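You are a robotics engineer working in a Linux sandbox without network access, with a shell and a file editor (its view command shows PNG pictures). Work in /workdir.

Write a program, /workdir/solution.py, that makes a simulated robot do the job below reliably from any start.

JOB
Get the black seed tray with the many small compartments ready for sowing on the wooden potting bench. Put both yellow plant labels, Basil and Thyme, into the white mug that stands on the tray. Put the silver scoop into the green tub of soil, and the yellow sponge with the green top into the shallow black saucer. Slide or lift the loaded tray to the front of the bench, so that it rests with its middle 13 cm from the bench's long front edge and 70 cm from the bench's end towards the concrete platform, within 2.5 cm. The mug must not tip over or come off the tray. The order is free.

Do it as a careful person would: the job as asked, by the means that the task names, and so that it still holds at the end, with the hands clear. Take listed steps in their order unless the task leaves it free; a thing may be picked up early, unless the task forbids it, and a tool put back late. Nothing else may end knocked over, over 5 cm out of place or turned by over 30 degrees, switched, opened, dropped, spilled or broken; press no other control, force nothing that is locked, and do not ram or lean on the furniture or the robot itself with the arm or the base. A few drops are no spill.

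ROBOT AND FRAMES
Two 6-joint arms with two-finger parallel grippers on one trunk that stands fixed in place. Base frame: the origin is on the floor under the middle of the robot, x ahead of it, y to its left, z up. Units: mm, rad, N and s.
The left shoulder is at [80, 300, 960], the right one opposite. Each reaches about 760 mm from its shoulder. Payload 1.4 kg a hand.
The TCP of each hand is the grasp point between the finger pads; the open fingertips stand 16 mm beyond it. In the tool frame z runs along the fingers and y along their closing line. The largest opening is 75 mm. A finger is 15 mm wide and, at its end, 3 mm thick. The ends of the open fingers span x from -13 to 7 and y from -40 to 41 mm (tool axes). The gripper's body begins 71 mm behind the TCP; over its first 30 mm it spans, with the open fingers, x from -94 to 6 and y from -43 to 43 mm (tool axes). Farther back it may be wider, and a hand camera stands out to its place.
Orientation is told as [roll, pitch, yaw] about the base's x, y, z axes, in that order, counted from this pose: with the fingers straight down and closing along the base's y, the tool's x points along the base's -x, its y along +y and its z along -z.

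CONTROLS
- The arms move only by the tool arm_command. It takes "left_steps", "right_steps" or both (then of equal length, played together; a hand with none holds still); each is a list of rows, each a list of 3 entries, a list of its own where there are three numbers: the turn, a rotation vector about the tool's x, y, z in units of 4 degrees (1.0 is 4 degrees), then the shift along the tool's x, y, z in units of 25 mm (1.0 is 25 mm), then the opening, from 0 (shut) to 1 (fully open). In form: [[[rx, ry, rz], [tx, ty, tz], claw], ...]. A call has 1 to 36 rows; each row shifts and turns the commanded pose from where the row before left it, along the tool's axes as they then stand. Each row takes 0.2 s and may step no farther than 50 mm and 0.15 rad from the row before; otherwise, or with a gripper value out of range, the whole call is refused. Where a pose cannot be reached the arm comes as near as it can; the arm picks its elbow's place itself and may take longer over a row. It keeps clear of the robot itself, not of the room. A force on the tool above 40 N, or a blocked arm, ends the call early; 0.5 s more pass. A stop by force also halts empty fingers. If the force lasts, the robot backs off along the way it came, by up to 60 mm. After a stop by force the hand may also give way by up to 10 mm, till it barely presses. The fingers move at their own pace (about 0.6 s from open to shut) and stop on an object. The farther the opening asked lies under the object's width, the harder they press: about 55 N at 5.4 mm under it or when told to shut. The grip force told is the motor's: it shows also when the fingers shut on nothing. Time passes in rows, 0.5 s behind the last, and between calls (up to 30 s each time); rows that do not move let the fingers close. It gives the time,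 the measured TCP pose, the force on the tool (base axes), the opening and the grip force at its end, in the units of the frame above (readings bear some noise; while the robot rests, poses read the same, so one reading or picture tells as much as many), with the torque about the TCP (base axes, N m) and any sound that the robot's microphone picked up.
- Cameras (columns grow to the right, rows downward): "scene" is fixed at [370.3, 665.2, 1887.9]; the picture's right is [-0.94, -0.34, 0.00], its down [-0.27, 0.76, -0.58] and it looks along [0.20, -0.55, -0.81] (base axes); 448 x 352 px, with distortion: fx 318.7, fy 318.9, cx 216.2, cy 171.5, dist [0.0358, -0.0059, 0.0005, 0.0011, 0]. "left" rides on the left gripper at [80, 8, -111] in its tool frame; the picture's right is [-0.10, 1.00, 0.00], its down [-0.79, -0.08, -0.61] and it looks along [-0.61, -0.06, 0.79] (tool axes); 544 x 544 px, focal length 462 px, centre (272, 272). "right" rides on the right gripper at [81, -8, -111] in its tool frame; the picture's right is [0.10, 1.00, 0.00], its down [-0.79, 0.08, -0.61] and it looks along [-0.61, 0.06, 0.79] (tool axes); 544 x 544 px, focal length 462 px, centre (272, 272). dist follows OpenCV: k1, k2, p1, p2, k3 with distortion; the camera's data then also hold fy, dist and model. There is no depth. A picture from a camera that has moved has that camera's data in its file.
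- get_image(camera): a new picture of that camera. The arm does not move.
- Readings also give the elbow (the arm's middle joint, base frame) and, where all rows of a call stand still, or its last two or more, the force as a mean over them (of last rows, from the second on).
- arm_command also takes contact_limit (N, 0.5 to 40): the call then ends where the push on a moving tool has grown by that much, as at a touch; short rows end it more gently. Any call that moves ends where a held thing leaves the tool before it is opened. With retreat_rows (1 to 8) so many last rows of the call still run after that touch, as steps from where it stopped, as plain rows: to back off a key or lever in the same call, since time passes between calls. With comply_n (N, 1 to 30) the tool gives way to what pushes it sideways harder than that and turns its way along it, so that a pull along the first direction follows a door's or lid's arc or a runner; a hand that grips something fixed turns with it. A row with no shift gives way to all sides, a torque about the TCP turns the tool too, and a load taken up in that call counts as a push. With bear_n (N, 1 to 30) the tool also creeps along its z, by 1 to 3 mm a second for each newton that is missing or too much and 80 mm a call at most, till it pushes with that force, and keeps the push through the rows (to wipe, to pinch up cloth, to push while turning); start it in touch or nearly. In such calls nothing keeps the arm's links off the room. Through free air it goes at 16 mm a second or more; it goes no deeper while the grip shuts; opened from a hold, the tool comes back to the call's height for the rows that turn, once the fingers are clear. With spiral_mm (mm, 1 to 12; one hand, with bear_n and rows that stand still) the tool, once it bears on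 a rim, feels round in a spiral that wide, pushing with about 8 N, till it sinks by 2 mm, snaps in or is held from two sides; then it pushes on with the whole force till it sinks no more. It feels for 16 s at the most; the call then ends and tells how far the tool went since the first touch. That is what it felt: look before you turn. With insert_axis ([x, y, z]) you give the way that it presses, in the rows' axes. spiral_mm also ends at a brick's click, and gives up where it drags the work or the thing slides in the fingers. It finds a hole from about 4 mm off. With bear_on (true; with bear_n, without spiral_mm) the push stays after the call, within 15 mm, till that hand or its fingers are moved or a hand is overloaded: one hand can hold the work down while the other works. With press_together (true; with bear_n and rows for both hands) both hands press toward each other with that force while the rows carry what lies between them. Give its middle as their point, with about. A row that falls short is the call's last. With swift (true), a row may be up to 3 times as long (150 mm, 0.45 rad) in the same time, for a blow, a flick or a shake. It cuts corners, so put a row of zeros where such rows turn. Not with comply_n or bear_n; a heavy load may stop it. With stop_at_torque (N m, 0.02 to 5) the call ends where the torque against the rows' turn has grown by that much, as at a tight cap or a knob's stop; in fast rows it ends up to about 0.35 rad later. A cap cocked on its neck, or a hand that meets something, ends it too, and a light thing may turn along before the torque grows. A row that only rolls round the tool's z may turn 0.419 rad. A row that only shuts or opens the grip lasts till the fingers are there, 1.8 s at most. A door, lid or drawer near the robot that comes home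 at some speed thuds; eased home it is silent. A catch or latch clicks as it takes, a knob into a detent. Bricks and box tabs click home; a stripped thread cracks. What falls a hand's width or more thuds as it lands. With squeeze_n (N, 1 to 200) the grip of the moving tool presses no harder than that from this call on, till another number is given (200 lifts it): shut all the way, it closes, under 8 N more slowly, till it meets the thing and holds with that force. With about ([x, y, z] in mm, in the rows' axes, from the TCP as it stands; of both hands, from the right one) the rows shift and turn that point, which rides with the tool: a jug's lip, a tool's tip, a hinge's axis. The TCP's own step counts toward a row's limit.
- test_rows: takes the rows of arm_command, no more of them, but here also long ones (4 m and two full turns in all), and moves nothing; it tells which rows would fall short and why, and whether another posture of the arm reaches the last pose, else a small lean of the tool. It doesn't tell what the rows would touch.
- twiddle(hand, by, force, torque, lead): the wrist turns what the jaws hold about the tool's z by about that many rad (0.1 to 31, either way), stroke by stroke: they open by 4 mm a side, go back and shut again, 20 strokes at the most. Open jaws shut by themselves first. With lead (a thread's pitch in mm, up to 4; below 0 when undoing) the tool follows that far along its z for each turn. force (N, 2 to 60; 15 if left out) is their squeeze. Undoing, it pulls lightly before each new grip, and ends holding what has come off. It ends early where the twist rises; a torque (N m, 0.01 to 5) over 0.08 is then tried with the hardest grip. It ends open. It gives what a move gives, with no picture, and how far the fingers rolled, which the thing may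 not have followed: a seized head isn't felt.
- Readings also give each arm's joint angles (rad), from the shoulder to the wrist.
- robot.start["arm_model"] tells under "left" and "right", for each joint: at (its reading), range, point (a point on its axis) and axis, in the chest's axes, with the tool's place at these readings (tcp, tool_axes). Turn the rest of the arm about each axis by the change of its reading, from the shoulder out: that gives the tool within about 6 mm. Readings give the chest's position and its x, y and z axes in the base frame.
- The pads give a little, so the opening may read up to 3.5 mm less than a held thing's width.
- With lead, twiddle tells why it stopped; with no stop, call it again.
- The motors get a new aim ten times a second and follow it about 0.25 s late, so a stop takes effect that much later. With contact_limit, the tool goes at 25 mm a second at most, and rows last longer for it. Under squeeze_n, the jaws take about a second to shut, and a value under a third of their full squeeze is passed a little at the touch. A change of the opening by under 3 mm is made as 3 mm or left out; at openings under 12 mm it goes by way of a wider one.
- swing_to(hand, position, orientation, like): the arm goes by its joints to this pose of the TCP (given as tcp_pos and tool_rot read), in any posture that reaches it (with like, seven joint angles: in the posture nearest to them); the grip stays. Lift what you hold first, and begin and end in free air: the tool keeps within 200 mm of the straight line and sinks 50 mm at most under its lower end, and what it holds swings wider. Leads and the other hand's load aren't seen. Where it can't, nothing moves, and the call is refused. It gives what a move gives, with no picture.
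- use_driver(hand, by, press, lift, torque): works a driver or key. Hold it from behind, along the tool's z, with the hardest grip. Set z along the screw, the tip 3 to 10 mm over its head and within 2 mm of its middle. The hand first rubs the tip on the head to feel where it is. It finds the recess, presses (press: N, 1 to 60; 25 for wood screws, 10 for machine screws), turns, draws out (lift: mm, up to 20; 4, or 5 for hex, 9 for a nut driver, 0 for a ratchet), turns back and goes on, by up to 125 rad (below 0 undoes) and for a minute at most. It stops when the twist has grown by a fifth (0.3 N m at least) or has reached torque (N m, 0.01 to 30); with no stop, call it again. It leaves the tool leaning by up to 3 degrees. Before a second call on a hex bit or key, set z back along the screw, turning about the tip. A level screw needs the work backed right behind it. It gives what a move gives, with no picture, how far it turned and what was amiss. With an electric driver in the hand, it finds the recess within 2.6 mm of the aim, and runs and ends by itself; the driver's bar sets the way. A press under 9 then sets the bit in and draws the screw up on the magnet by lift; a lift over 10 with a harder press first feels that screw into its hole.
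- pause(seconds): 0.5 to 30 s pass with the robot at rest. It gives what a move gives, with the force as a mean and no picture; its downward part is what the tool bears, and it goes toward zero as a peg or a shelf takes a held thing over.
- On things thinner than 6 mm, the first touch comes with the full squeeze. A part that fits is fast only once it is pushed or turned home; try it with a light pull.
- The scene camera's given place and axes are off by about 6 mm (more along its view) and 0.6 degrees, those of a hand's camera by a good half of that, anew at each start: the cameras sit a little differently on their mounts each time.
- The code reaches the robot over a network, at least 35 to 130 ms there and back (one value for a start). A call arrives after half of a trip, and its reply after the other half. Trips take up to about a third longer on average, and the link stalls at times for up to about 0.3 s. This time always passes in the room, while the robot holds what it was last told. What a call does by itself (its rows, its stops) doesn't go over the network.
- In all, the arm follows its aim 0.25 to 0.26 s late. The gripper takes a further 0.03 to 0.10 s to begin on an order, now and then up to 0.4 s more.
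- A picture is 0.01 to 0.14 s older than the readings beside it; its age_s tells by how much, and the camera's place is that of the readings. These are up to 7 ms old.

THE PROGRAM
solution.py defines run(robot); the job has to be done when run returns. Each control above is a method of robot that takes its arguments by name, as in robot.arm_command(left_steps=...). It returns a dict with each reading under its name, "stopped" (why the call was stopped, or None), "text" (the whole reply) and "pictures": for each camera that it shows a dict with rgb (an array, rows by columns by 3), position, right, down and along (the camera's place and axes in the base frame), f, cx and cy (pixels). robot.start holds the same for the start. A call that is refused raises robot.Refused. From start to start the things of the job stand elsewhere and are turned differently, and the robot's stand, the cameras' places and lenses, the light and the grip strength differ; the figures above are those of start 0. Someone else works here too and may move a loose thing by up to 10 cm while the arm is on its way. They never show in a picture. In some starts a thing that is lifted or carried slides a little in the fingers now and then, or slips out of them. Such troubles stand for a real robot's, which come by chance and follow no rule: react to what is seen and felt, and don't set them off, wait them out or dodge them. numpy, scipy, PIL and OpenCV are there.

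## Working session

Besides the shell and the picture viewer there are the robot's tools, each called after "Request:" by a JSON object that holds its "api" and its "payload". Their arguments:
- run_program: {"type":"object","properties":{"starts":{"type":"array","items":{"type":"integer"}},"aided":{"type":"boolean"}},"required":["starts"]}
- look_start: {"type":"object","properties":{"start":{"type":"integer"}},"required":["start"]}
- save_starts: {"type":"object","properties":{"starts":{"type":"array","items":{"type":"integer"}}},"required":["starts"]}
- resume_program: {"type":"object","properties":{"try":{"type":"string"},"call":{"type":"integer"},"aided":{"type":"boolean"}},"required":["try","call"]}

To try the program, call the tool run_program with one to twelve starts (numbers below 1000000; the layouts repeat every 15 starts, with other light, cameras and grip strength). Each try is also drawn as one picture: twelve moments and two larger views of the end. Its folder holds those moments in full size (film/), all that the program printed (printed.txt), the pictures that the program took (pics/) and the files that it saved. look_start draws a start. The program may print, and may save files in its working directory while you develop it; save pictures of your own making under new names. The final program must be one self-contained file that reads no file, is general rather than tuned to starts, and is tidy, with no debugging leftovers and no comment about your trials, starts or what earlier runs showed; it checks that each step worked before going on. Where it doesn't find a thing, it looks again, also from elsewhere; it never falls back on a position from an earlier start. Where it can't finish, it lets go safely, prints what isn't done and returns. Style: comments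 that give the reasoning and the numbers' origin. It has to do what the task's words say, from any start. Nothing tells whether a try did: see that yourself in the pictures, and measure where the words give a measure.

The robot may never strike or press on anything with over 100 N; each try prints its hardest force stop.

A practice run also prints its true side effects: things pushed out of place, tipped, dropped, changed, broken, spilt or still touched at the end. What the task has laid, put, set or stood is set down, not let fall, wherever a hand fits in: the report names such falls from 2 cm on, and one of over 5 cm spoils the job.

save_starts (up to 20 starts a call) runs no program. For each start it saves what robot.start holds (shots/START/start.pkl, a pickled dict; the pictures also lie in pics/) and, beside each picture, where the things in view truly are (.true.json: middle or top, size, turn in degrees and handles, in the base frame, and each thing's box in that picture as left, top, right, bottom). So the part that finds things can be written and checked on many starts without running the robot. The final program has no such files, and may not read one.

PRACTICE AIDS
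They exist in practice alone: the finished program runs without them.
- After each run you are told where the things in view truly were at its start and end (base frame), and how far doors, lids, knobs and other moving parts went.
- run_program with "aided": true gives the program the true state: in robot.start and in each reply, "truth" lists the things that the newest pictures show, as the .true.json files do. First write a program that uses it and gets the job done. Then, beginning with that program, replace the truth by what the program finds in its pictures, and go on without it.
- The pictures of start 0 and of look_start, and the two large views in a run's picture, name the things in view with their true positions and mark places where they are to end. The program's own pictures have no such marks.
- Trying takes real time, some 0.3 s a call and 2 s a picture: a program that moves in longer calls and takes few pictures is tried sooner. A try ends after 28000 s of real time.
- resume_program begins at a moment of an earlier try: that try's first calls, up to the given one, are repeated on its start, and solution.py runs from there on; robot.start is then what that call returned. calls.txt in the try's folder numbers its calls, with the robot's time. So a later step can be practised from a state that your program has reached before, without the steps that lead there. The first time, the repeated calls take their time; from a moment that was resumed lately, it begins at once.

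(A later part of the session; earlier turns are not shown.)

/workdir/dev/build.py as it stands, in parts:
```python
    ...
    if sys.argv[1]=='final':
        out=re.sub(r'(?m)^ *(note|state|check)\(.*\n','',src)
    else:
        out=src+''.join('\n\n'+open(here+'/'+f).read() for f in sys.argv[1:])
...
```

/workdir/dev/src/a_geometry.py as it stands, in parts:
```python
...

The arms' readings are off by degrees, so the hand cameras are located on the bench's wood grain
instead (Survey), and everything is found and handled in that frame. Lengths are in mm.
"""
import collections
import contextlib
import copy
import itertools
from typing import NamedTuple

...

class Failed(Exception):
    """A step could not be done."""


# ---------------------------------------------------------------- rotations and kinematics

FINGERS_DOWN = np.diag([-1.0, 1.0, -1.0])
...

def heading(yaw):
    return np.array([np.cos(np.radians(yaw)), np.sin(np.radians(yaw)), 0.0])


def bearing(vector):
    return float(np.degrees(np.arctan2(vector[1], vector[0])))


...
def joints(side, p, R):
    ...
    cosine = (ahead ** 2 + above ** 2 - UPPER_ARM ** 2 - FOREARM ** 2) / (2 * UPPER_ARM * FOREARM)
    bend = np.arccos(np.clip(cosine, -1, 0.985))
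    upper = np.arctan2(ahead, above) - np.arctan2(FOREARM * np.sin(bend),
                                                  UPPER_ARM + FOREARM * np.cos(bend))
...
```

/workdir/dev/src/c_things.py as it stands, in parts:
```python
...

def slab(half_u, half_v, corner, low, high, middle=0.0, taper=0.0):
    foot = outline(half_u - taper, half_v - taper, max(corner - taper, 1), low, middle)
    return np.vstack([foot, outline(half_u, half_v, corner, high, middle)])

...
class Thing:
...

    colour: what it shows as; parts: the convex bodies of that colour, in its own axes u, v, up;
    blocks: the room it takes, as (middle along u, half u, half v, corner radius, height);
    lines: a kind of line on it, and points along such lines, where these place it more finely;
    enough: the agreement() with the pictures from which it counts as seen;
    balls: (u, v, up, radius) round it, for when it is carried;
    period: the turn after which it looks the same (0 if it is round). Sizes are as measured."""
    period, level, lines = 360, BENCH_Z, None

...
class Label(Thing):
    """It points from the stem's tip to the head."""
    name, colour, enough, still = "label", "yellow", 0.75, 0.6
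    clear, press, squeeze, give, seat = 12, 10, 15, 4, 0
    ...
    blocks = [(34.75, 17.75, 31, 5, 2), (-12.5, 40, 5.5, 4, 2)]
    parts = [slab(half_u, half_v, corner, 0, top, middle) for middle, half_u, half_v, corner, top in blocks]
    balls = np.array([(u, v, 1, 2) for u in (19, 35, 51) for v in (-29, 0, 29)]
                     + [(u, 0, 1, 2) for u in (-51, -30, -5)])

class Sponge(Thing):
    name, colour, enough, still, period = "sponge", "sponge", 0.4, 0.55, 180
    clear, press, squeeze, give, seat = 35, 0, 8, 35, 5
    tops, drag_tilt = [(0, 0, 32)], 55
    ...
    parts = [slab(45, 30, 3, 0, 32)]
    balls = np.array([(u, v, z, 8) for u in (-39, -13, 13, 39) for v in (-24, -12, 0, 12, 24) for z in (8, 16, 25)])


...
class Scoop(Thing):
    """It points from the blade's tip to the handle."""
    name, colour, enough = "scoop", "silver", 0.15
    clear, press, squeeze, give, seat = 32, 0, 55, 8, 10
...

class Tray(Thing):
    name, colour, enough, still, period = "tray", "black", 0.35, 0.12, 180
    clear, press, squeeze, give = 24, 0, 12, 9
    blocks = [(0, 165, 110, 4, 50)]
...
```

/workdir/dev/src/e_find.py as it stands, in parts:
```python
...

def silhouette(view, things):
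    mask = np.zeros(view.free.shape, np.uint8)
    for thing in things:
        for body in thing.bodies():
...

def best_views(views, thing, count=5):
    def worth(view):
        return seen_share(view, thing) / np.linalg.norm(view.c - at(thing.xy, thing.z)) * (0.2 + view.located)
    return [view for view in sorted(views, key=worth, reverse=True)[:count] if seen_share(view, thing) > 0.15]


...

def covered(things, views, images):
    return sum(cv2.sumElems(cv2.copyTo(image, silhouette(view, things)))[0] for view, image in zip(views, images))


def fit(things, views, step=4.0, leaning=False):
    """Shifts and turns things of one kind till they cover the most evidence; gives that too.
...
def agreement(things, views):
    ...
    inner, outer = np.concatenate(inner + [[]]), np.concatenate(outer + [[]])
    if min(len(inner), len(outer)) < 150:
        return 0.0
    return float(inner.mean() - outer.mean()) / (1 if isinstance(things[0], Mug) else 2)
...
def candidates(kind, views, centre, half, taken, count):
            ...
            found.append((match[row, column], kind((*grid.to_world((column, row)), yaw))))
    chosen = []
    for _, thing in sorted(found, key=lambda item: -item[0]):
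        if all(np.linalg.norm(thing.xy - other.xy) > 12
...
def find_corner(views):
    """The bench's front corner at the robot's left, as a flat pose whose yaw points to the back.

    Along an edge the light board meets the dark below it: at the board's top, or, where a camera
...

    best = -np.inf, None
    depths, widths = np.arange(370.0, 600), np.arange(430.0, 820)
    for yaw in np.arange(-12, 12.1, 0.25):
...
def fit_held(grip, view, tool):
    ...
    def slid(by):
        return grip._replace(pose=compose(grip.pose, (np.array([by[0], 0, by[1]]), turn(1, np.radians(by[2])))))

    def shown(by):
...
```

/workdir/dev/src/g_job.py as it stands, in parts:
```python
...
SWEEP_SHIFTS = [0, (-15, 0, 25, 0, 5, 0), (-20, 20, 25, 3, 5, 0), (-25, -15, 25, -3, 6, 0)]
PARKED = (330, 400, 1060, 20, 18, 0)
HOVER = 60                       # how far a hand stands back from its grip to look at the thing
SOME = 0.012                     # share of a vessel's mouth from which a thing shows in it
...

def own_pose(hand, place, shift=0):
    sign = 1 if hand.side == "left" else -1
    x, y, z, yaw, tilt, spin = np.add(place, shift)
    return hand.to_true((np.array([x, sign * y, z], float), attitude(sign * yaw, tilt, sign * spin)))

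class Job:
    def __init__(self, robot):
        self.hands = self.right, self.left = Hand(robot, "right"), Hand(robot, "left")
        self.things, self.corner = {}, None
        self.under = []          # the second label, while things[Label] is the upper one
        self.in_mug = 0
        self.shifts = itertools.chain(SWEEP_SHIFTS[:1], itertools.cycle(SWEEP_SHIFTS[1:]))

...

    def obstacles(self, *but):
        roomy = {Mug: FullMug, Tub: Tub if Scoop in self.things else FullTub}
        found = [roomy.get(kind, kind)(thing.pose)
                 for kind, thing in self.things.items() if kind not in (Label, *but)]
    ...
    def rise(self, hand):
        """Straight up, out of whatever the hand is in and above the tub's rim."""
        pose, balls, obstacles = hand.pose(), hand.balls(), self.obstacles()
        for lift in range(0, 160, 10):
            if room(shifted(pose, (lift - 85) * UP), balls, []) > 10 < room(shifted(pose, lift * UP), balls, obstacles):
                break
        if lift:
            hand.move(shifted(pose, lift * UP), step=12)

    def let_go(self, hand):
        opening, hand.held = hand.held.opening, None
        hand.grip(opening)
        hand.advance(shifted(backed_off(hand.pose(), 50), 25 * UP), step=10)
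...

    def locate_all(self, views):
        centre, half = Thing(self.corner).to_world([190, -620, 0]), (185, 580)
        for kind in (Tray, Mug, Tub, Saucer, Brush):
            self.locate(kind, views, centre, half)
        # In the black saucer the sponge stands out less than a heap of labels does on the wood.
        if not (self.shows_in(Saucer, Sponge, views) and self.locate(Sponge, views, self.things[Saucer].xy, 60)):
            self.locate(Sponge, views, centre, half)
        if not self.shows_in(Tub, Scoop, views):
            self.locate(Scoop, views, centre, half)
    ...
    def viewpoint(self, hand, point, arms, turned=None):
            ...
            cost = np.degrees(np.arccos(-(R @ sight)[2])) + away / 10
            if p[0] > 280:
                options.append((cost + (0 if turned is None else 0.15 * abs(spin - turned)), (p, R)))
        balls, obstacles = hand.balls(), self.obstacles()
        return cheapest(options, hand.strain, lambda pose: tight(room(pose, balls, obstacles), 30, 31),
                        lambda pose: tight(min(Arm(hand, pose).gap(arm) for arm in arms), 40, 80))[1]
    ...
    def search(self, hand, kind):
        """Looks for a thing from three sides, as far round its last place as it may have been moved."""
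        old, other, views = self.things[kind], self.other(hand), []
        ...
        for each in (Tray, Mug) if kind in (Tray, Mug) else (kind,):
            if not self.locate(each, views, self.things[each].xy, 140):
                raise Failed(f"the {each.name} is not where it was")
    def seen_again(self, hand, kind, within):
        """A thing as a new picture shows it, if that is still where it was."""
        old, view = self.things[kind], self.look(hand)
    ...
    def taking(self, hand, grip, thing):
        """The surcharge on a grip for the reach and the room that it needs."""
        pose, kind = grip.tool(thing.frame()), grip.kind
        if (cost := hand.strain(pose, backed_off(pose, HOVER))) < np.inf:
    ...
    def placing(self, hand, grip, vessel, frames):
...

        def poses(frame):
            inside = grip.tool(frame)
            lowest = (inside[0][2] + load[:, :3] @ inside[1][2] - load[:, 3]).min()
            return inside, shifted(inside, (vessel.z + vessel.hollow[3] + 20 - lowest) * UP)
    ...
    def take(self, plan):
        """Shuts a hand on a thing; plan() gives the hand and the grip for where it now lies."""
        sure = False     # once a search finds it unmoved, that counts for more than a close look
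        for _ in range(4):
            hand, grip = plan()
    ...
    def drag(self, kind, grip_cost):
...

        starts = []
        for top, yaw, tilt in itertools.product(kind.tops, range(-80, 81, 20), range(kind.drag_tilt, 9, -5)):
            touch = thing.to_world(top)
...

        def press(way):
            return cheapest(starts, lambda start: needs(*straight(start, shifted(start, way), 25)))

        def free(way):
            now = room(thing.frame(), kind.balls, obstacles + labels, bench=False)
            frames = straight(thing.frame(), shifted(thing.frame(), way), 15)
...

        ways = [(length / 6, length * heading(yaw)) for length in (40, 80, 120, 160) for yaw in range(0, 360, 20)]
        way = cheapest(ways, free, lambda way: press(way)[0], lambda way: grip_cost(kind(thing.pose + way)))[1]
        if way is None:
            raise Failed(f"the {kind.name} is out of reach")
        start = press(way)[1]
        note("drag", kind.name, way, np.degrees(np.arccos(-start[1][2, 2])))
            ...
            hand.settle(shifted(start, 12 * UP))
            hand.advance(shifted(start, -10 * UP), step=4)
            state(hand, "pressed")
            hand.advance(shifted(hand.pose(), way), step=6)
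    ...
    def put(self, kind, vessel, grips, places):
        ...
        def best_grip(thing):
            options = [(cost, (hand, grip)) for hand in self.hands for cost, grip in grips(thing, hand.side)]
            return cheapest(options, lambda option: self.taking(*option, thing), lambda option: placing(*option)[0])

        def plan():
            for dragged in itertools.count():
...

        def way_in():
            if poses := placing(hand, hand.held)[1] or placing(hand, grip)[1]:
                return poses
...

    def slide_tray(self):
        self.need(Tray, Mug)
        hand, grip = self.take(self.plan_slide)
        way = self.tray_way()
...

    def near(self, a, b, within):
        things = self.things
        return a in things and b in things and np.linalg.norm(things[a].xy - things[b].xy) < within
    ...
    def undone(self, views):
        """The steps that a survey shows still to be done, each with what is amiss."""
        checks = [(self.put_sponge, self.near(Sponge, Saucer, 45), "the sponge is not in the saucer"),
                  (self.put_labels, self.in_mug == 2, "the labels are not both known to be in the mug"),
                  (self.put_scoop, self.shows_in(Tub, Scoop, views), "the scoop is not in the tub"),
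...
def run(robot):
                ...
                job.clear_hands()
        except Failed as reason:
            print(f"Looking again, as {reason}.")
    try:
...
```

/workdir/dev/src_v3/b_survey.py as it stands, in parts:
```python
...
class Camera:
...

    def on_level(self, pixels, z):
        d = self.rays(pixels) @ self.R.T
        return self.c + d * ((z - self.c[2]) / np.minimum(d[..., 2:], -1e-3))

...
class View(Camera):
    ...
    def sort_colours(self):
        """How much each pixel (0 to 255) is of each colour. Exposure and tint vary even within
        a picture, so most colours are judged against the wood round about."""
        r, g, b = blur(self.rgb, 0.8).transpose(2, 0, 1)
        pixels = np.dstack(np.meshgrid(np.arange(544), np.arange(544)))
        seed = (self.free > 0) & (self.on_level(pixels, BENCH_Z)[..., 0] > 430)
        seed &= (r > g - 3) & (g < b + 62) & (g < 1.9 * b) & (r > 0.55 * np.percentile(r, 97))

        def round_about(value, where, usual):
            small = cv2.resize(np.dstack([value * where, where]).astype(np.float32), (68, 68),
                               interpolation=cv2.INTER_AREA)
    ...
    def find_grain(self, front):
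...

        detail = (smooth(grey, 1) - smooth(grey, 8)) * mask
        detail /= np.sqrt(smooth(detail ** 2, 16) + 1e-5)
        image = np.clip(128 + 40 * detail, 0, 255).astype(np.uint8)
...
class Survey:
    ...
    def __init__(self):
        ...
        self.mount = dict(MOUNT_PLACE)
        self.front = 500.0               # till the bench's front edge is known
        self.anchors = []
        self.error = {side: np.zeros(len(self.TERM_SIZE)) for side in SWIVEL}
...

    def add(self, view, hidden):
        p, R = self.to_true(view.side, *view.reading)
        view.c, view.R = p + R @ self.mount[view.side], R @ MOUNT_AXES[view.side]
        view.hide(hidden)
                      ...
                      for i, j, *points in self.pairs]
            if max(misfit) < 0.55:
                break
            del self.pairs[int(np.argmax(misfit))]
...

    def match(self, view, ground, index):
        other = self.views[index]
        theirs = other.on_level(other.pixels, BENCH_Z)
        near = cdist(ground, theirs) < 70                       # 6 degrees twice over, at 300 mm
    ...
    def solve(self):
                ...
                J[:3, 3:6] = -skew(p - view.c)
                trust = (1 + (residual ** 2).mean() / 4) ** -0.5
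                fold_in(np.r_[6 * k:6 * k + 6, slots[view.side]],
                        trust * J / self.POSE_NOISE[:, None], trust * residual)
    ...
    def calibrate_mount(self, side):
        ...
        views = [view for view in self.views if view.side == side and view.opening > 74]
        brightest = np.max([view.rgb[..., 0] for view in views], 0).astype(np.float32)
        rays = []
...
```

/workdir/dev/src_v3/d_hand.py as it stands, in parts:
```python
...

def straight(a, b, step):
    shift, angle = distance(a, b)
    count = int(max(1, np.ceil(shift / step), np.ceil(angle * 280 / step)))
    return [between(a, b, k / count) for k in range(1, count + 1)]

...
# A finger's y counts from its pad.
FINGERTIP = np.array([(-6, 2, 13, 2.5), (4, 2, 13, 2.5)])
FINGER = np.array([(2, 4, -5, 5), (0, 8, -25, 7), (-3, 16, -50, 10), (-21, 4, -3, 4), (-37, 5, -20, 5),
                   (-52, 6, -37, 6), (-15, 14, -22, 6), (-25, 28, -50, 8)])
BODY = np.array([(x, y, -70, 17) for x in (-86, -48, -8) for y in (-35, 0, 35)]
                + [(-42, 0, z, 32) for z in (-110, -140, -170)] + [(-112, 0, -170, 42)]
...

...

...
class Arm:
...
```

```bash
cd /workdir/dev; cp -r src src_v4; cat ed.py; cat dbg.py; python3 -m pyflakes --version 2>&1; python3 -m pycodestyle --version 2>&1; awk '{ if (length($0) > 110) print FILENAME": "FNR": "length($0) }' src/*.py
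```

```text
def sub(f,a,b,n=1):
    s=open('src/'+f).read(); assert s.count(a)==n,(f,a,s.count(a)); open('src/'+f,'w').write(s.replace(a,b))
import pickle, os, time, builtins
DBG = open('debug.txt', 'w', buffering=1)
def dprint(*a): builtins.print(*a, file=DBG)
np.set_printoptions(suppress=True, linewidth=200, precision=1)
def pack(r):
    if not r.get('pictures'): return r
    return {**r, 'pictures': {k: {**v, 'rgb': np.asarray(v['rgb'])} for k, v in r['pictures'].items()}}
class Spy:
    def __init__(s, robot):
        s.r = robot; s.start = robot.start; s.Refused = robot.Refused; s.truth = {}; s.f = open('log.pkl', 'wb')
        s.note('start', {}, robot.start)
    def note(s, name, kw, r):
        pickle.dump((name, kw, r), s.f); s.f.flush()
        if r.get('truth'):
            t = r['truth']; t = t['things'] if isinstance(t, dict) else t
            d = {}
            for x in t: d.setdefault(x['name'], []).append(x)
            s.truth.update(d)
    def __getattr__(s, name):
        f = getattr(s.r, name)
        def call(**kw):
            r = f(**kw); s.note(name, kw, r); return r
        return call
def state(h, tag=''):
    r = h.reply; p, R = h.pose(); s = h.side
    dprint(tag, 't', r['time_s'], 'true', p, 'read-aim', h.reading()[0] - h.aim[0], np.degrees(rot_vector(h.reading()[1] @ h.aim[1].T)), 'roll %.1f' % np.degrees(np.arcsin(R[2, 1])), 'F', r[s + '_contact_force'], 'open', r[s + '_opening'], r[s + '_grip_force'], r['stopped'], [v for k, v in r.items() if 'reach' in k or 'sound' in k])
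def labels(spy): return [(x['centre'], x['yaw'], x['tilt'], x['foot_top_z']) for x in spy.truth['plant label']]
def note(*a): dprint(*[round(x,2) if isinstance(x,float) else x for x in a])
def check(job, tag, hand, vessel):
    spy = job.left.robot
    if not spy.truth: return
    vn, tn = {Mug: ('enamel mug', 'plant label'), Saucer: ('black pot saucer', 'sponge'), Tub: ('green soil tub', 'soil scoop')}[vessel]
    m = at(spy.truth[vn][0]['centre'], 880) - [16 * (vessel is Mug), 0, 0]
    dprint(' ', tag, 'truth', [(np.array(x['centre']) - m, x.get('tilt'), x.get('foot_top_z')) for x in spy.truth[tn]], 'believed', None if hand.held is None else hand.held.frame(hand.pose())[0] - at(job.things[vessel].xy, 880))
main = run
def run(robot): main(Spy(robot))
SEEN = open('seen.pkl', 'wb')
_seen_again, _look, _survey_bench = Job.seen_again, Hand.look, Job.survey_bench
def _look2(self, *a):
    v = _look(self, *a); self.last_view = v; return v
def _seen2(self, hand, kind, *a):
    old = self.things[kind]; under = [l.pose for l in self.under]; r = _seen_again(self, hand, kind, *a); v = hand.last_view
    pickle.dump(dict(kind=kind.__name__, pose=old.pose, z=old.z, axes=old.axes, under=under, c=v.c, R=v.R, f=v.f, centre=v.centre, rgb=v.rgb, free=v.free, ok=r is not None), SEEN); SEEN.flush(); return r
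def _survey2(self):
    v = _survey_bench(self); spy = self.left.robot
    dprint('survey at', self.left.reply['time_s'], 'in_mug', self.in_mug, labels(spy) if spy.truth else ''); return v
Hand.look, Job.seen_again, Job.survey_bench = _look2, _seen2, _survey2

def print(*a): builtins.print(*a); dprint(*a)
python3.13: No module named pyflakes
python3.13: No module named pycodestyle
src/c_things.py: 122: 116
src/d_hand.py: 163: 112
src/e_find.py: 74: 114
src/e_find.py: 273: 112
src/f_plan.py: 40: 114
src/f_plan.py: 60: 113
src/g_job.py: 57: 120
src/g_job.py: 123: 113
src/g_job.py: 258: 139
src/g_job.py: 319: 114
src/g_job.py: 320: 111
src/g_job.py: 363: 116
```

```bash
cd /workdir/dev; cat > tidy1.py <<'EOF'
from ed import sub
A,B,C,D,E,F,G='a_geometry.py','b_survey.py','c_things.py','d_hand.py','e_find.py','f_plan.py','g_job.py'

sub(A,'''The arms' readings are off by degrees, so the hand cameras are located on the bench's wood grain
instead (Survey), and everything is found and handled in that frame. Lengths are in mm.
"""''','''The arms' readings are off by degrees, so the hand cameras are located on the bench's wood grain
instead (Survey), and everything is found and handled in that frame. Things are found by laying
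their known shapes over the colours of the pictures. Each grip is chosen from many by the reach
and the room that it needs, and each thing is looked at again just before it is touched, since it
may have been moved. After any trouble, and at the end, the whole bench is looked over afresh.

Lengths are in mm; angles are in rad, but yaw, tilt, spin and the like are in degrees.
"""''')
sub(A,'''class Failed(Exception):
    """A step could not be done."""
''','''class Failed(Exception):
    """A step could not be done."""


TROUBLE = Failed, cv2.error, ValueError      # the last two come of a picture that shows nothing usable
''')
sub(A,'''def heading(yaw):
''','''def heading(yaw):
    """The level unit vector at a yaw."""
''')
sub(A,'''def bearing(vector):
''','''def bearing(vector):
    """The yaw of a vector."""
''')
sub(A,'''    bend = np.arccos(np.clip(cosine, -1, 0.985))
''','''    bend = np.arccos(np.clip(cosine, -1, 0.985))                # the elbow stays 10 degrees bent
''')
sub(A,'''    def on_level(self, pixels, z):
''','''    def on_level(self, pixels, z):
        """Where the pixels' rays meet the height z."""
''')

# ---- survey
sub(B,'''        a picture, so most colours are judged against the wood round about."""
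''','''        a picture, so most colours are judged against the wood round about. Each ramp spans the
        gap between the values of one material and those of the others."""
''')
sub(B,'''        seed = (self.free > 0) & (self.on_level(pixels, BENCH_Z)[..., 0] > 430)
''','''        # Surely wood: what lies over the bench, is light, and has no strong colour.
        seed = (self.free > 0) & (self.on_level(pixels, BENCH_Z)[..., 0] > 430)
''')
sub(B,'''        def round_about(value, where, usual):
''','''        def round_about(value, where, usual):        # a local mean; usual stands in where no wood shows
''')
sub(B,'''        detail = (smooth(grey, 1) - smooth(grey, 8)) * mask
''','''        # The grain is what varies over 1 to 6 mm; it is brought to one contrast in light and shade.
        detail = (smooth(grey, 1) - smooth(grey, 8)) * mask
''')
sub(B,'''        self.front = 500.0               # till the bench's front edge is known
''','''        self.front = 500.0               # grain counts from this x on, till the bench's edge is known
''')
sub(B,'''    def add(self, view, hidden):
''','''    def add(self, view, hidden):
        """Ties a picture to the five earlier ones that share the most grain with it."""
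''')
sub(B,'''            if max(misfit) < 0.55:
''','''            if max(misfit) < 0.55:       # of the noise; wrong pairs come to about 0.7
''')
sub(B,'''    def match(self, view, ground, index):
''','''    def match(self, view, ground, index):
        """Pairs two pictures if 18 features agree on one plane, far more than do by chance."""
''')
sub(B,'''                trust = (1 + (residual ** 2).mean() / 4) ** -0.5
''','''                trust = (1 + (residual ** 2).mean() / 4) ** -0.5     # a hand that presses is bent
''')
sub(B,'''        brightest = np.max(''','''        # The dark fingers are the one thing that stays dark in all pictures.
        brightest = np.max(''')

# ---- things
sub(C,'''def slab(half_u, half_v, corner, low, high, middle=0.0, taper=0.0):
''','''def slab(half_u, half_v, corner, low, high, middle=0.0, taper=0.0):
    """A body with that outline at its top, and narrower by taper at its foot."""
''')
sub(C,'''    colour: what it shows as; parts: the convex bodies of that colour, in its own axes u, v, up;
    blocks: the room it takes, as (middle along u, half u, half v, corner radius, height);
    lines: a kind of line on it, and points along such lines, where these place it more finely;
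    enough: the agreement() with the pictures from which it counts as seen;
    balls: (u, v, up, radius) round it, for when it is carried;
    period: the turn after which it looks the same (0 if it is round). Sizes are as measured."""
''','''    Its shape, as measured, in its own axes u, v, up:
      colour, parts  what it shows as, and the convex bodies of that colour
      lines          a kind of line on it and points along such lines, where these place it finely
      blocks         the room it takes: (middle along u, half u, half v, corner radius, height)
      balls          (u, v, up, radius) round it, for when it is carried
      period         the turn after which it looks the same (0 if it is round)
    The agreement() with the pictures that it takes, about half of what it gives in plain view:
      enough         to count as found
      still          to count as still there, in a close look that shows a part of it
    Its handling:
      clear          height over the grip at which the fingertips are just above the thing
      press          how far under the grip to aim, so that the fingertips bear on the bench
      squeeze, give  grip force (N), and how far the opening may then differ from its width
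      seat           how far under its place to aim, so that it rests before it is let go
      tops           points to drag it by, with the fingers tilted by drag_tilt at most
    """
''')
sub(C,'''    """It points from the stem's tip to the head."""
''','''    """It points from the stem's tip to the head. Being flat and of one colour, it matches its shape
    almost fully, which tells it from other yellow things."""
''')
sub(C,'''    parts = [slab(half_u, half_v, corner, 0, top, middle) for middle, half_u, half_v, corner, top in blocks]
''','''    parts = [slab(half_u, half_v, corner, 0, top, middle) for middle, half_u, half_v, corner, top in blocks]
''')
sub(C,'''class Sponge(Thing):
''','''class Sponge(Thing):
    """It squashes, so it is held lightly, and the opening says little."""
''')
sub(C,'''    balls = np.array([(u, v, z, 8) for u in (-39, -13, 13, 39) for v in (-24, -12, 0, 12, 24) for z in (8, 16, 25)])
''','''    balls = np.array(list(itertools.product((-39, -13, 13, 39), (-24, -12, 0, 12, 24), (8, 16, 25), [8])))
''')
sub(C,'''    """It points from the blade's tip to the handle."""
''','''    """It points from the blade's tip to the handle. It takes the full squeeze, as its weight lies
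    well ahead of the grip."""
''')
sub(C,'''class Tray(Thing):
''','''class Tray(Thing):
    """Six cells by four. Its plastic is thin, so it is held lightly."""
''')

# ---- hand
sub(D,'''def straight(a, b, step):
    shift, angle = distance(a, b)
''','''def straight(a, b, step):
    """Poses from a to b. A turn counts as at 280 mm, so that 42 mm keep to a row's 0.15 rad."""
    shift, angle = distance(a, b)
''')
sub(D,'''def hand_balls(opening, tips=True):
    finger = (np.vstack([FINGER, FINGERTIP]) if tips else FINGER) + [0, opening / 2, 0, 0]
''','''def hand_balls(opening):
    finger = FINGER + [0, opening / 2, 0, 0]
''')
sub(D,'''FINGERTIP = np.array([(-6, 2, 13, 2.5), (4, 2, 13, 2.5)])
FINGER = np.array([(2, 4, -5, 5), (0, 8, -25, 7), (-3, 16, -50, 10), (-21, 4, -3, 4), (-37, 5, -20, 5),
                   (-52, 6, -37, 6), (-15, 14, -22, 6), (-25, 28, -50, 8)])
''','''FINGER = np.array([(-6, 2, 13, 2.5), (4, 2, 13, 2.5), (2, 4, -5, 5), (0, 8, -25, 7), (-3, 16, -50, 10),
                   (-21, 4, -3, 4), (-37, 5, -20, 5), (-52, 6, -37, 6), (-15, 14, -22, 6), (-25, 28, -50, 8)])
''')
sub(D,'''    """The balls round an arm and what it holds, with the tool at a pose."""
''','''    """The balls round an arm (its links are some 80 mm thick) and what it holds, with the tool at a pose."""
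''')
sub(D,'''        """The surcharge for poses that leave the joints little play for corrections."""
''','''        """The surcharge for poses that leave the joints less than 3 to 10 degrees for corrections."""
''')
sub(D,'''        """Runs through poses as the arm reads them."""
''','''        """Runs through poses as the arm reads them, then rests for some rows.
        The rows' units are 4 degrees and 25 mm, and a call takes 36 of them."""
''')
sub(D,'''            try:
                self.reply = self.robot.arm_command(**{f"{self.side}_steps": rows[first:first + 36]}, **options)
''','''            steps = {f"{self.side}_steps": rows[first:first + 36]}
            try:
                self.reply = self.robot.arm_command(**steps, **options)
''')
sub(D,'''    def move(self, pose, step=15, rest=1, **options):
        self.follow(straight(self.aim, self.to_reading(pose), step), rest, **options)
''','''    def move(self, pose, step=15):
        """Aims straight for a pose, by step mm a row."""
        self.follow(straight(self.aim, self.to_reading(pose), step), rest=1)
''')
sub(D,'''    def advance(self, pose, step=6, **options):''','''    def advance(self, pose, step=6):''')
sub(D,'''        self.follow(straight(self.aim, aim, step), rest=2, **options)''','''        self.follow(straight(self.aim, aim, step), rest=2)''')
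sub(D,'''        """Friction leaves the tool some mm off its aim: aim past the target by what is missing."""
''','''        """Friction leaves the tool some mm off its aim: aim past the target by what is missing,
        or a little less, as a joint that breaks loose overshoots."""
''')
sub(D,'''            if abs(R[2, 1]) < 0.005:
''','''            if abs(R[2, 1]) < 0.005:     # under 0.4 mm across the open fingers
''')
sub(D,'''    def joint_path(self, stations, step):
        path, last = [], self.aim
''','''    def joint_path(self, stations, step):
        """Tool poses along straight lines between sets of joint angles; the hand is some 600 mm out."""
        path, last = [], self.aim
''')
sub(D,'''        enough = min(23, room(self.to_true(self.aim), balls, obstacles), room(goal, balls, obstacles)) - 3
''','''        # A moving arm strays by up to 20 mm; but the way cannot have more room than its ends.
        enough = min(23, room(self.to_true(self.aim), balls, obstacles), room(goal, balls, obstacles)) - 3
''')
sub(D,'''    def grip(self, opening, rest=5, **options):
''','''    def grip(self, opening, rest=5, **options):
        """Five rows are the second that the fingers may take."""
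''')
sub(D,'''    def look(self, hidden=np.zeros((0, 4))):
''','''    def look(self, hidden=np.zeros((0, 4))):
        """Takes a picture, which also tells where the hand truly is."""
''')

# ---- find
sub(E,'''def silhouette(view, things):
''','''def silhouette(view, things):
    """The pixels that things would cover in a picture."""
''')
sub(E,'''def best_views(views, thing, count=5):
''','''def best_views(views, thing, count=5):
    """The pictures that show the most of a thing from nearest; those located on the grain go first."""
''')
sub(E,'''        return seen_share(view, thing) / np.linalg.norm(view.c - at(thing.xy, thing.z)) * (0.2 + view.located)
    return [view for view in sorted(views, key=worth, reverse=True)[:count] if seen_share(view, thing) > 0.15]
''','''        return seen_share(view, thing) / np.linalg.norm(view.c - thing.frame()[0]) * (0.2 + view.located)

    best = sorted(views, key=worth, reverse=True)[:count]
    return [view for view in best if seen_share(view, thing) > 0.15]
''')
sub(E,'''def covered(things, views, images):
    return sum(cv2.sumElems(cv2.copyTo(image, silhouette(view, things)))[0] for view, image in zip(views, images))
''','''def covered(things, views, images):
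    """The sum of the images within the things' silhouettes."""
    return sum(cv2.sumElems(cv2.copyTo(image, silhouette(view, things)))[0]
               for view, image in zip(views, images))
''')
sub(E,'''    if min(len(inner), len(outer)) < 150:
''','''    if min(len(inner), len(outer)) < 150:        # too few pixels to tell
''')
sub(E,'''    chosen = []
''','''    chosen = []                  # the best ones that differ by more than fit() makes up for
''')
sub(E,'''    """The bench's front corner at the robot's left, as a flat pose whose yaw points to the back.
''','''    """The bench's front corner at the robot's left, towards the concrete platform, as a flat pose
    whose yaw points to the back; and how sharp the fainter of its two edges is.
''')
sub(E,'''    best = -np.inf, None
    depths, widths''','''    best = -np.inf, None         # of all pairs of square lines where the robot may have the bench
    depths, widths''')
sub(E,'''        return grip._replace(pose=compose(grip.pose, (np.array([by[0], 0, by[1]]), turn(1, np.radians(by[2])))))
''','''        slide = np.array([by[0], 0, by[1]]), turn(1, np.radians(by[2]))
        return grip._replace(pose=compose(grip.pose, slide))
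''')

# ---- plan
sub(F,'''        ahead = (-6 if second else 2) - 0.25 * run if head_first else (-13 if second else 2) - 0.5 * run
        foot = at(mug.xy, mug.z + Mug.hollow[2] + gap) + ahead * heading(azimuth + yaw)
        yield abs(steep - 75) + abs(yaw) / 3 + 0.7 * gap, (foot + 52.5 * R[:, 0], R @ turn(2, np.pi * head_first))
''','''        # The 62 mm head has less play in the mug than the stem, and has to stay nearer its middle.
        ahead = (-6 if second else 2) - 0.25 * run if head_first else (-13 if second else 2) - 0.5 * run
        foot = at(mug.xy, mug.z + Mug.hollow[2] + gap) + ahead * heading(azimuth + yaw)
        yield (abs(steep - 75) + abs(yaw) / 3 + 0.7 * gap,
               (foot + 52.5 * R[:, 0], R @ turn(2, np.pi * head_first)))
''')
sub(F,'''    first goes in further back and the second in front of it."""
''','''    first goes in further back and the second in front of it. Its foot should come as near to the
    mug's floor (gap) as the fingers' room at the rim allows."""
''')
sub(F,'''            corners = np.array([[-8, 0, 15.5], [6, 0, 15.5]]) @ R.T
''','''            corners = np.array([[-8, 0, 15.5], [6, 0, 15.5]]) @ R.T      # of a fingertip
''')
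sub(F,'''def sponge_places(grip, saucer, side):
''','''def sponge_places(grip, saucer, side):
    """Flat on the middle of the saucer's floor, best with the hand in the arm's plane."""
''')
sub(F,'''    for flip, tilt, roll, u in itertools.product((0, 180), range(-20, 51, 10), range(-40, 41, 10), (45, 60, 75)):
''','''    for flip, tilt, roll, u in itertools.product((0, 180), range(-20, 51, 10), range(-40, 41, 10),
                                                 (45, 60, 75)):
''')
sub(F,'''    """Across the handle. That is round, so the hand may lean to either side of it."""''',
 '''    """Across the handle, best near the blade. It is round, so the hand may lean to either side of it."""''')

# ---- job
sub(G,'''PARKED = (330, 400, 1060, 20, 18, 0)
''','''PARKED = (330, 400, 1060, 20, 18, 0)     # before the bench, and out of the other arm's way
''')
sub(G,'''def own_pose(hand, place, shift=0):
''','''def own_pose(hand, place, shift=0):
    """The true pose for one of the places above, which are given as the arm reads them."""
''')
sub(G,'''class Job:
''','''class Job:
    """What is known of the bench, and the steps of the job."""

''')
sub(G,'''        self.in_mug = 0
        self.shifts''','''        self.in_mug = 0          # labels; one hides the other there, so they are counted going in
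        self.shifts''')
sub(G,'''    def obstacles(self, *but):
''','''    def obstacles(self, *but):
        """What a hand has to keep clear of, but for some kinds. The flat labels need no room."""
''')
sub(G,'''        """Straight up, out of whatever the hand is in and above the tub's rim."""
        pose, balls, obstacles = hand.pose(), hand.balls(), self.obstacles()
        for lift in range(0, 160, 10):
            if room(shifted(pose, (lift - 85) * UP), balls, []) > 10 < room(shifted(pose, lift * UP), balls, obstacles):
                break
''','''        """Straight up, out of whatever the hand is in and above the tub's rim."""
        pose, balls, obstacles = hand.pose(), hand.balls(), self.obstacles()
        for lift in range(0, 160, 10):
            raised = shifted(pose, lift * UP)
            if room(raised, balls, []) > 95 and room(raised, balls, obstacles) > 10:
                break
''')
sub(G,'''    def let_go(self, hand):
''','''    def let_go(self, hand):
        """Opens no wider than there is room for, and draws the fingers out along themselves."""
''')
sub(G,'''    def locate_all(self, views):
''','''    def locate_all(self, views):
        """Searches the bench's front, as far as the hands reach. What is in a vessel is left out."""
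''')
sub(G,'''        if not (self.shows_in(Saucer, Sponge, views) and self.locate(Sponge, views, self.things[Saucer].xy, 60)):
            self.locate(Sponge, views, centre, half)
''','''        placed_already = self.shows_in(Saucer, Sponge, views)
        if not (placed_already and self.locate(Sponge, views, self.things[Saucer].xy, 60)):
            self.locate(Sponge, views, centre, half)
''')
sub(G,'''        balls, obstacles = hand.balls(), self.obstacles()
        return cheapest(options, hand.strain''','''        balls, obstacles = hand.balls(), self.obstacles()
        return cheapest(options, hand.strain''')
sub(G,'''            if p[0] > 280:
''','''            if p[0] > 280:               # clear of the trunk
''')
sub(G,'''        """Looks for a thing from three sides, as far round its last place as it may have been moved."""''',
'''        """Looks for a thing from three sides, round its last place; it may have been moved by 100 mm."""''')
sub(G,'''            if not self.locate(each, views, self.things[each].xy, 140):''','''            if not self.locate(each, views, self.things.get(each, old).xy, 140):''')
sub(G,'''        """A thing as a new picture shows it, if that is still where it was."""''','''        """A thing as a new picture shows it, if that is within so many mm of where it was."""''')
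sub(G,'''        """The surcharge on a grip for the reach and the room that it needs."""
''','''        """The surcharge on a grip for the reach and the room that it needs. A hand that has
        settled is within 2 mm of its pose."""
''')
sub(G,'''        def poses(frame):
            inside = grip.tool(frame)
''','''        def poses(frame):                # above, the load is 20 mm clear of the rim
            inside = grip.tool(frame)
''')
sub(G,'''        """Shuts a hand on a thing; plan() gives the hand and the grip for where it now lies."""
''','''        """Shuts a hand on a thing; plan() gives the hand and the grip for where it now lies.
        The hand looks twice: as it hovers, to correct its aim, and before it shuts."""
''')
sub(G,'''        starts = []
''','''        starts = []              # poses that press on the thing
''')
sub(G,'''        def press(way):
''','''        def press(way):          # the best of them that can go the whole way
''')
sub(G,'''        def free(way):
''','''        def free(way):           # the thing must pass the others, and stay on the bench
''')
sub(G,'''        ways = [(length / 6, length * heading(yaw)) for length in (40, 80, 120, 160) for yaw in range(0, 360, 20)]
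        way = cheapest(ways, free, lambda way: press(way)[0], lambda way: grip_cost(kind(thing.pose + way)))[1]
''','''        ways = [(length / 6, length * heading(yaw))
                for length in (40, 80, 120, 160) for yaw in range(0, 360, 20)]
        way = cheapest(ways, free, lambda way: press(way)[0],
                       lambda way: grip_cost(kind(thing.pose + way)))[1]
''')
sub(G,'''            hand.advance(shifted(start, -10 * UP), step=4)
''','''            hand.advance(shifted(start, -10 * UP), step=4)       # the soft arm makes some 5 N of that
''')
sub(G,'''            return cheapest(options, lambda option: self.taking(*option, thing), lambda option: placing(*option)[0])
''','''            return cheapest(options, lambda option: self.taking(*option, thing),
                            lambda option: placing(*option)[0])
''')
sub(G,'''        def way_in():
''','''        def way_in():            # for the thing as it now sits in the fingers, else as it was taken
''')
sub(G,'''    def slide_tray(self):
''','''    def slide_tray(self):
        """Slid, the tray stays level under the mug; lifted by one rib, it would tip."""
''')
sub(G,'''    def near(self, a, b, within):
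''','''    # ------------------------------------------------------------ checking

    def near(self, a, b, within):
''')
sub(G,'''        """The steps that a survey shows still to be done, each with what is amiss."""
''','''        """The steps that a survey shows still to be done, each with what is amiss.
        A sponge whose middle is within 45 mm of the saucer's has most of itself on the floor of that."""
''')
sub(G,'''        except Failed as reason:
            print(f"Looking again''','''        except TROUBLE as reason:
            print(f"Looking again''')
sub(G,'''    except Failed as reason:
        print(f"The hands''','''    except TROUBLE as reason:
        print(f"The hands''')
EOF
python3 tidy1.py && python3 build.py final && cat > cmpast.py <<'EOF'
import ast,sys,glob,re,difflib
def load(d):
    s=''.join(open(f).read() for f in sorted(glob.glob(d+'/*.py')))
    s=re.sub(r'(?m)^ *(note|state|check)\(.*\n','',s)
    t=ast.parse(s)
    for n in ast.walk(t):
        if isinstance(n,(ast.Module,ast.FunctionDef,ast.ClassDef)) and n.body and isinstance(n.body[0],ast.Expr) and isinstance(getattr(n.body[0],'value',None),ast.Constant):
            n.body=n.body[1:] or [ast.Pass()]
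    return ast.unparse(t).splitlines()
for l in difflib.unified_diff(load(sys.argv[1]),load('src'),lineterm='',n=0):
    if not l.startswith('@@'): print(l[:230])
EOF
python3 cmpast.py src_v4; awk '{ if (length($0) > 110) print FILENAME": "FNR": "length($0) }' ../solution.py; grep -n "\.move(.*rest\|\.move(.*=.*=" ../solution.py
```

```text
../solution.py: 590: 116
../solution.py: 828: 112
../solution.py: 1007: 114
../solution.py: 1206: 112
../solution.py: 1258: 114
../solution.py: 1278: 113
../solution.py: 1361: 120
../solution.py: 1427: 113
../solution.py: 1562: 139
../solution.py: 1623: 114
../solution.py: 1624: 111
../solution.py: 1667: 116
../solution.py: 1827: 112
../solution.py: 1843: 334
../solution.py: 1844: 111
../solution.py: 1849: 136
../solution.py: 1851: 228
../solution.py: 1859: 124
../solution.py: 1860: 203
../solution.py: 1863: 117
../solution.py: 1879: 128
../solution.py: 1884: 123Traceback (most recent call last):
  File "/workdir/dev/tidy1.py", line 33, in <module>
    sub(A,'''    def on_level(self, pixels, z):
    ~~~^^^^^^^^^^^^^^^^^^^^^^^^^^^^^^^^^^^^^^^^
    ''','''    def on_level(self, pixels, z):
    ^^^^^^^^^^^^^^^^^^^^^^^^^^^^^^^^^^^^^^^^^
            """Where the pixels' rays meet the height z."""
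            ^^^^^^^^^^^^^^^^^^^^^^^^^^^^^^^^^^^^^^^^^^^^^^^
    ''')
    ^^^^
  File "/workdir/dev/ed.py", line 2, in sub
    s=open('src/'+f).read(); assert s.count(a)==n,(f,a,s.count(a)); open('src/'+f,'w').write(s.replace(a,b))
                                    ^^^^^^^^^^^^^
AssertionError: ('a_geometry.py', '    def on_level(self, pixels, z):\n', 0)
python3.13: can't open file '/workdir/dev/cmpast.py': [Errno 2] No such file or directory
```

```bash
cd /workdir/dev; cat > unused.py <<'EOF'
import ast,re,collections
s=open('../solution.py').read(); t=ast.parse(s)
names=collections.Counter()
for n in ast.walk(t):
    if isinstance(n,ast.Name) and isinstance(n.ctx,ast.Load): names[n.id]+=1
    if isinstance(n,ast.Attribute) and isinstance(n.ctx,ast.Load): names[n.attr]+=1
defs=set()
for n in ast.walk(t):
    if isinstance(n,(ast.FunctionDef,ast.ClassDef)): defs.add(n.name)
    if isinstance(n,ast.Name) and isinstance(n.ctx,ast.Store): defs.add(n.id)
    if isinstance(n,ast.Attribute) and isinstance(n.ctx,ast.Store): defs.add(n.attr)
    if isinstance(n,ast.alias): defs.add((n.asname or n.name).split('.')[0])
print('never loaded',sorted(d for d in defs if not names[d]))
for f in ast.walk(t):
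    if isinstance(f,ast.FunctionDef):
        loads={n.id for n in ast.walk(f) if isinstance(n,ast.Name) and isinstance(n.ctx,ast.Load)}
        st={n.id for n in ast.walk(f) if isinstance(n,ast.Name) and isinstance(n.ctx,ast.Store)}|{a.arg for a in f.args.args}
        if st-loads-{'_','self'}: print(f.name,st-loads-{'_'})
EOF
python3 unused.py; grep -n "likeness\[\|like(" ../solution.py | head -30
```

```text
never loaded ['_', '__getattr__', 'os', 'pack', 'time']
175:        return np.concatenate([xy, np.ones_like(xy[..., :1])], -1)
272:        wood = (self.likeness["wood"] > 127).astype(np.float32)
960:    def like(colour):
961:        return view.likeness[colour].astype(np.float32) / 255
964:        image = like("rim")
966:        image = 2 * cv2.morphologyEx(like("yellow"), cv2.MORPH_CLOSE, disc(2)) - 1
968:        image = like("black") - like("wood") - 0.2 * (like("silver") + like("sponge"))
970:        image = like(kind.colour) - like("wood") - 0.2 * like("metal")
972:        image = 1.35 * np.minimum(1.5 * like("silver"), 1) - 0.35
974:        image = 2 * like(kind.colour) - 1
1028:        images = [blur(view.likeness[kind.lines[0]], sigma) for view in views]
1141:            shares.append(view.sample(view.likeness[kind.colour], points).sum() / 255 / seen.sum())
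```

```bash
cd /workdir/dev; rm -rf src; cp -r src_v4 src; cat > ed.py <<'EOF'
import glob
def sub(f,a,b,n=1):
    hits=[g for g in sorted(glob.glob('src/*.py')) if a in open(g).read()]
    g='src/'+f if 'src/'+f in hits else (hits[0] if len(hits)==1 else None)
    assert g,(f,a,hits)
    s=open(g).read(); assert s.count(a)==n,(f,a,s.count(a)); open(g,'w').write(s.replace(a,b))
EOF
cat > cmpast.py <<'EOF'
import ast,sys,glob,re,difflib
def load(d):
    s=''.join(open(f).read() for f in sorted(glob.glob(d+'/*.py')))
    s=re.sub(r'(?m)^ *(note|state|check)\(.*\n','',s)
    t=ast.parse(s)
    for n in ast.walk(t):
        if isinstance(n,(ast.Module,ast.FunctionDef,ast.ClassDef)) and n.body and isinstance(n.body[0],ast.Expr) and isinstance(getattr(n.body[0],'value',None),ast.Constant):
            n.body=n.body[1:] or [ast.Pass()]
    return ast.unparse(t).splitlines()
for l in difflib.unified_diff(load(sys.argv[1]),load('src'),lineterm='',n=0):
    if not l.startswith('@@'): print(l[:230])
EOF
python3 tidy1.py && python3 build.py final && python3 cmpast.py src_v4; awk '{ if (length($0) > 110) print FILENAME": "FNR": "length($0) }' ../solution.py; grep -n "\.move(.*rest\|\.move(.*=.*=" ../solution.py; python3 unused.py; wc ../solution.py
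```

```text
--- 
+++ 
+TROUBLE = (Failed, cv2.error, ValueError)
-    balls = np.array([(u, v, z, 8) for u in (-39, -13, 13, 39) for v in (-24, -12, 0, 12, 24) for z in (8, 16, 25)])
+    balls = np.array(list(itertools.product((-39, -13, 13, 39), (-24, -12, 0, 12, 24), (8, 16, 25), [8])))
-FINGERTIP = np.array([(-6, 2, 13, 2.5), (4, 2, 13, 2.5)])
-FINGER = np.array([(2, 4, -5, 5), (0, 8, -25, 7), (-3, 16, -50, 10), (-21, 4, -3, 4), (-37, 5, -20, 5), (-52, 6, -37, 6), (-15, 14, -22, 6), (-25, 28, -50, 8)])
+FINGER = np.array([(-6, 2, 13, 2.5), (4, 2, 13, 2.5), (2, 4, -5, 5), (0, 8, -25, 7), (-3, 16, -50, 10), (-21, 4, -3, 4), (-37, 5, -20, 5), (-52, 6, -37, 6), (-15, 14, -22, 6), (-25, 28, -50, 8)])
-def hand_balls(opening, tips=True):
-    finger = (np.vstack([FINGER, FINGERTIP]) if tips else FINGER) + [0, opening / 2, 0, 0]
+def hand_balls(opening):
+    finger = FINGER + [0, opening / 2, 0, 0]
+            steps = {f'{self.side}_steps': rows[first:first + 36]}
-                self.reply = self.robot.arm_command(**{f'{self.side}_steps': rows[first:first + 36]}, **options)
+                self.reply = self.robot.arm_command(**steps, **options)
-    def move(self, pose, step=15, rest=1, **options):
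-        self.follow(straight(self.aim, self.to_reading(pose), step), rest, **options)
-
-    def advance(self, pose, step=6, **options):
+    def move(self, pose, step=15):
+        self.follow(straight(self.aim, self.to_reading(pose), step), rest=1)
+
+    def advance(self, pose, step=6):
-        self.follow(straight(self.aim, aim, step), rest=2, **options)
+        self.follow(straight(self.aim, aim, step), rest=2)
-        return seen_share(view, thing) / np.linalg.norm(view.c - at(thing.xy, thing.z)) * (0.2 + view.located)
-    return [view for view in sorted(views, key=worth, reverse=True)[:count] if seen_share(view, thing) > 0.15]
+        return seen_share(view, thing) / np.linalg.norm(view.c - thing.frame()[0]) * (0.2 + view.located)
+    best = sorted(views, key=worth, reverse=True)[:count]
+    return [view for view in best if seen_share(view, thing) > 0.15]
-        return grip._replace(pose=compose(grip.pose, (np.array([by[0], 0, by[1]]), turn(1, np.radians(by[2])))))
+        slide = (np.array([by[0], 0, by[1]]), turn(1, np.radians(by[2])))
+        return grip._replace(pose=compose(grip.pose, slide))
-            if room(shifted(pose, (lift - 85) * UP), balls, []) > 10 < room(shifted(pose, lift * UP), balls, obstacles):
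+            raised = shifted(pose, lift * UP)
+            if room(raised, balls, []) > 95 and room(raised, balls, obstacles) > 10:
-        if not (self.shows_in(Saucer, Sponge, views) and self.locate(Sponge, views, self.things[Saucer].xy, 60)):
+        placed_already = self.shows_in(Saucer, Sponge, views)
+        if not (placed_already and self.locate(Sponge, views, self.things[Saucer].xy, 60)):
-            if not self.locate(each, views, self.things[each].xy, 140):
+            if not self.locate(each, views, self.things.get(each, old).xy, 140):
-        except Failed as reason:
+        except TROUBLE as reason:
-    except Failed as reason:
+    except TROUBLE as reason:
never loaded ['_']
 1864 11754 92027 ../solution.py
```

```bash
cd /workdir/dev; python3 - <<'EOF'
from ed import sub
sub('c_things.py',"The agreement() with the pictures that it takes, about half of what it gives in plain view:","The agreement() with the pictures that it takes, mostly half or less of what it gives in plain view:")
EOF
python3 build.py final; grep -n "note(\|state(\| check(\|pickle\|open(" ../solution.py; md5sum ../solution.py
```

```text
a6e14ed5c777b4e8b42be3596f45bffe  ../solution.py
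```

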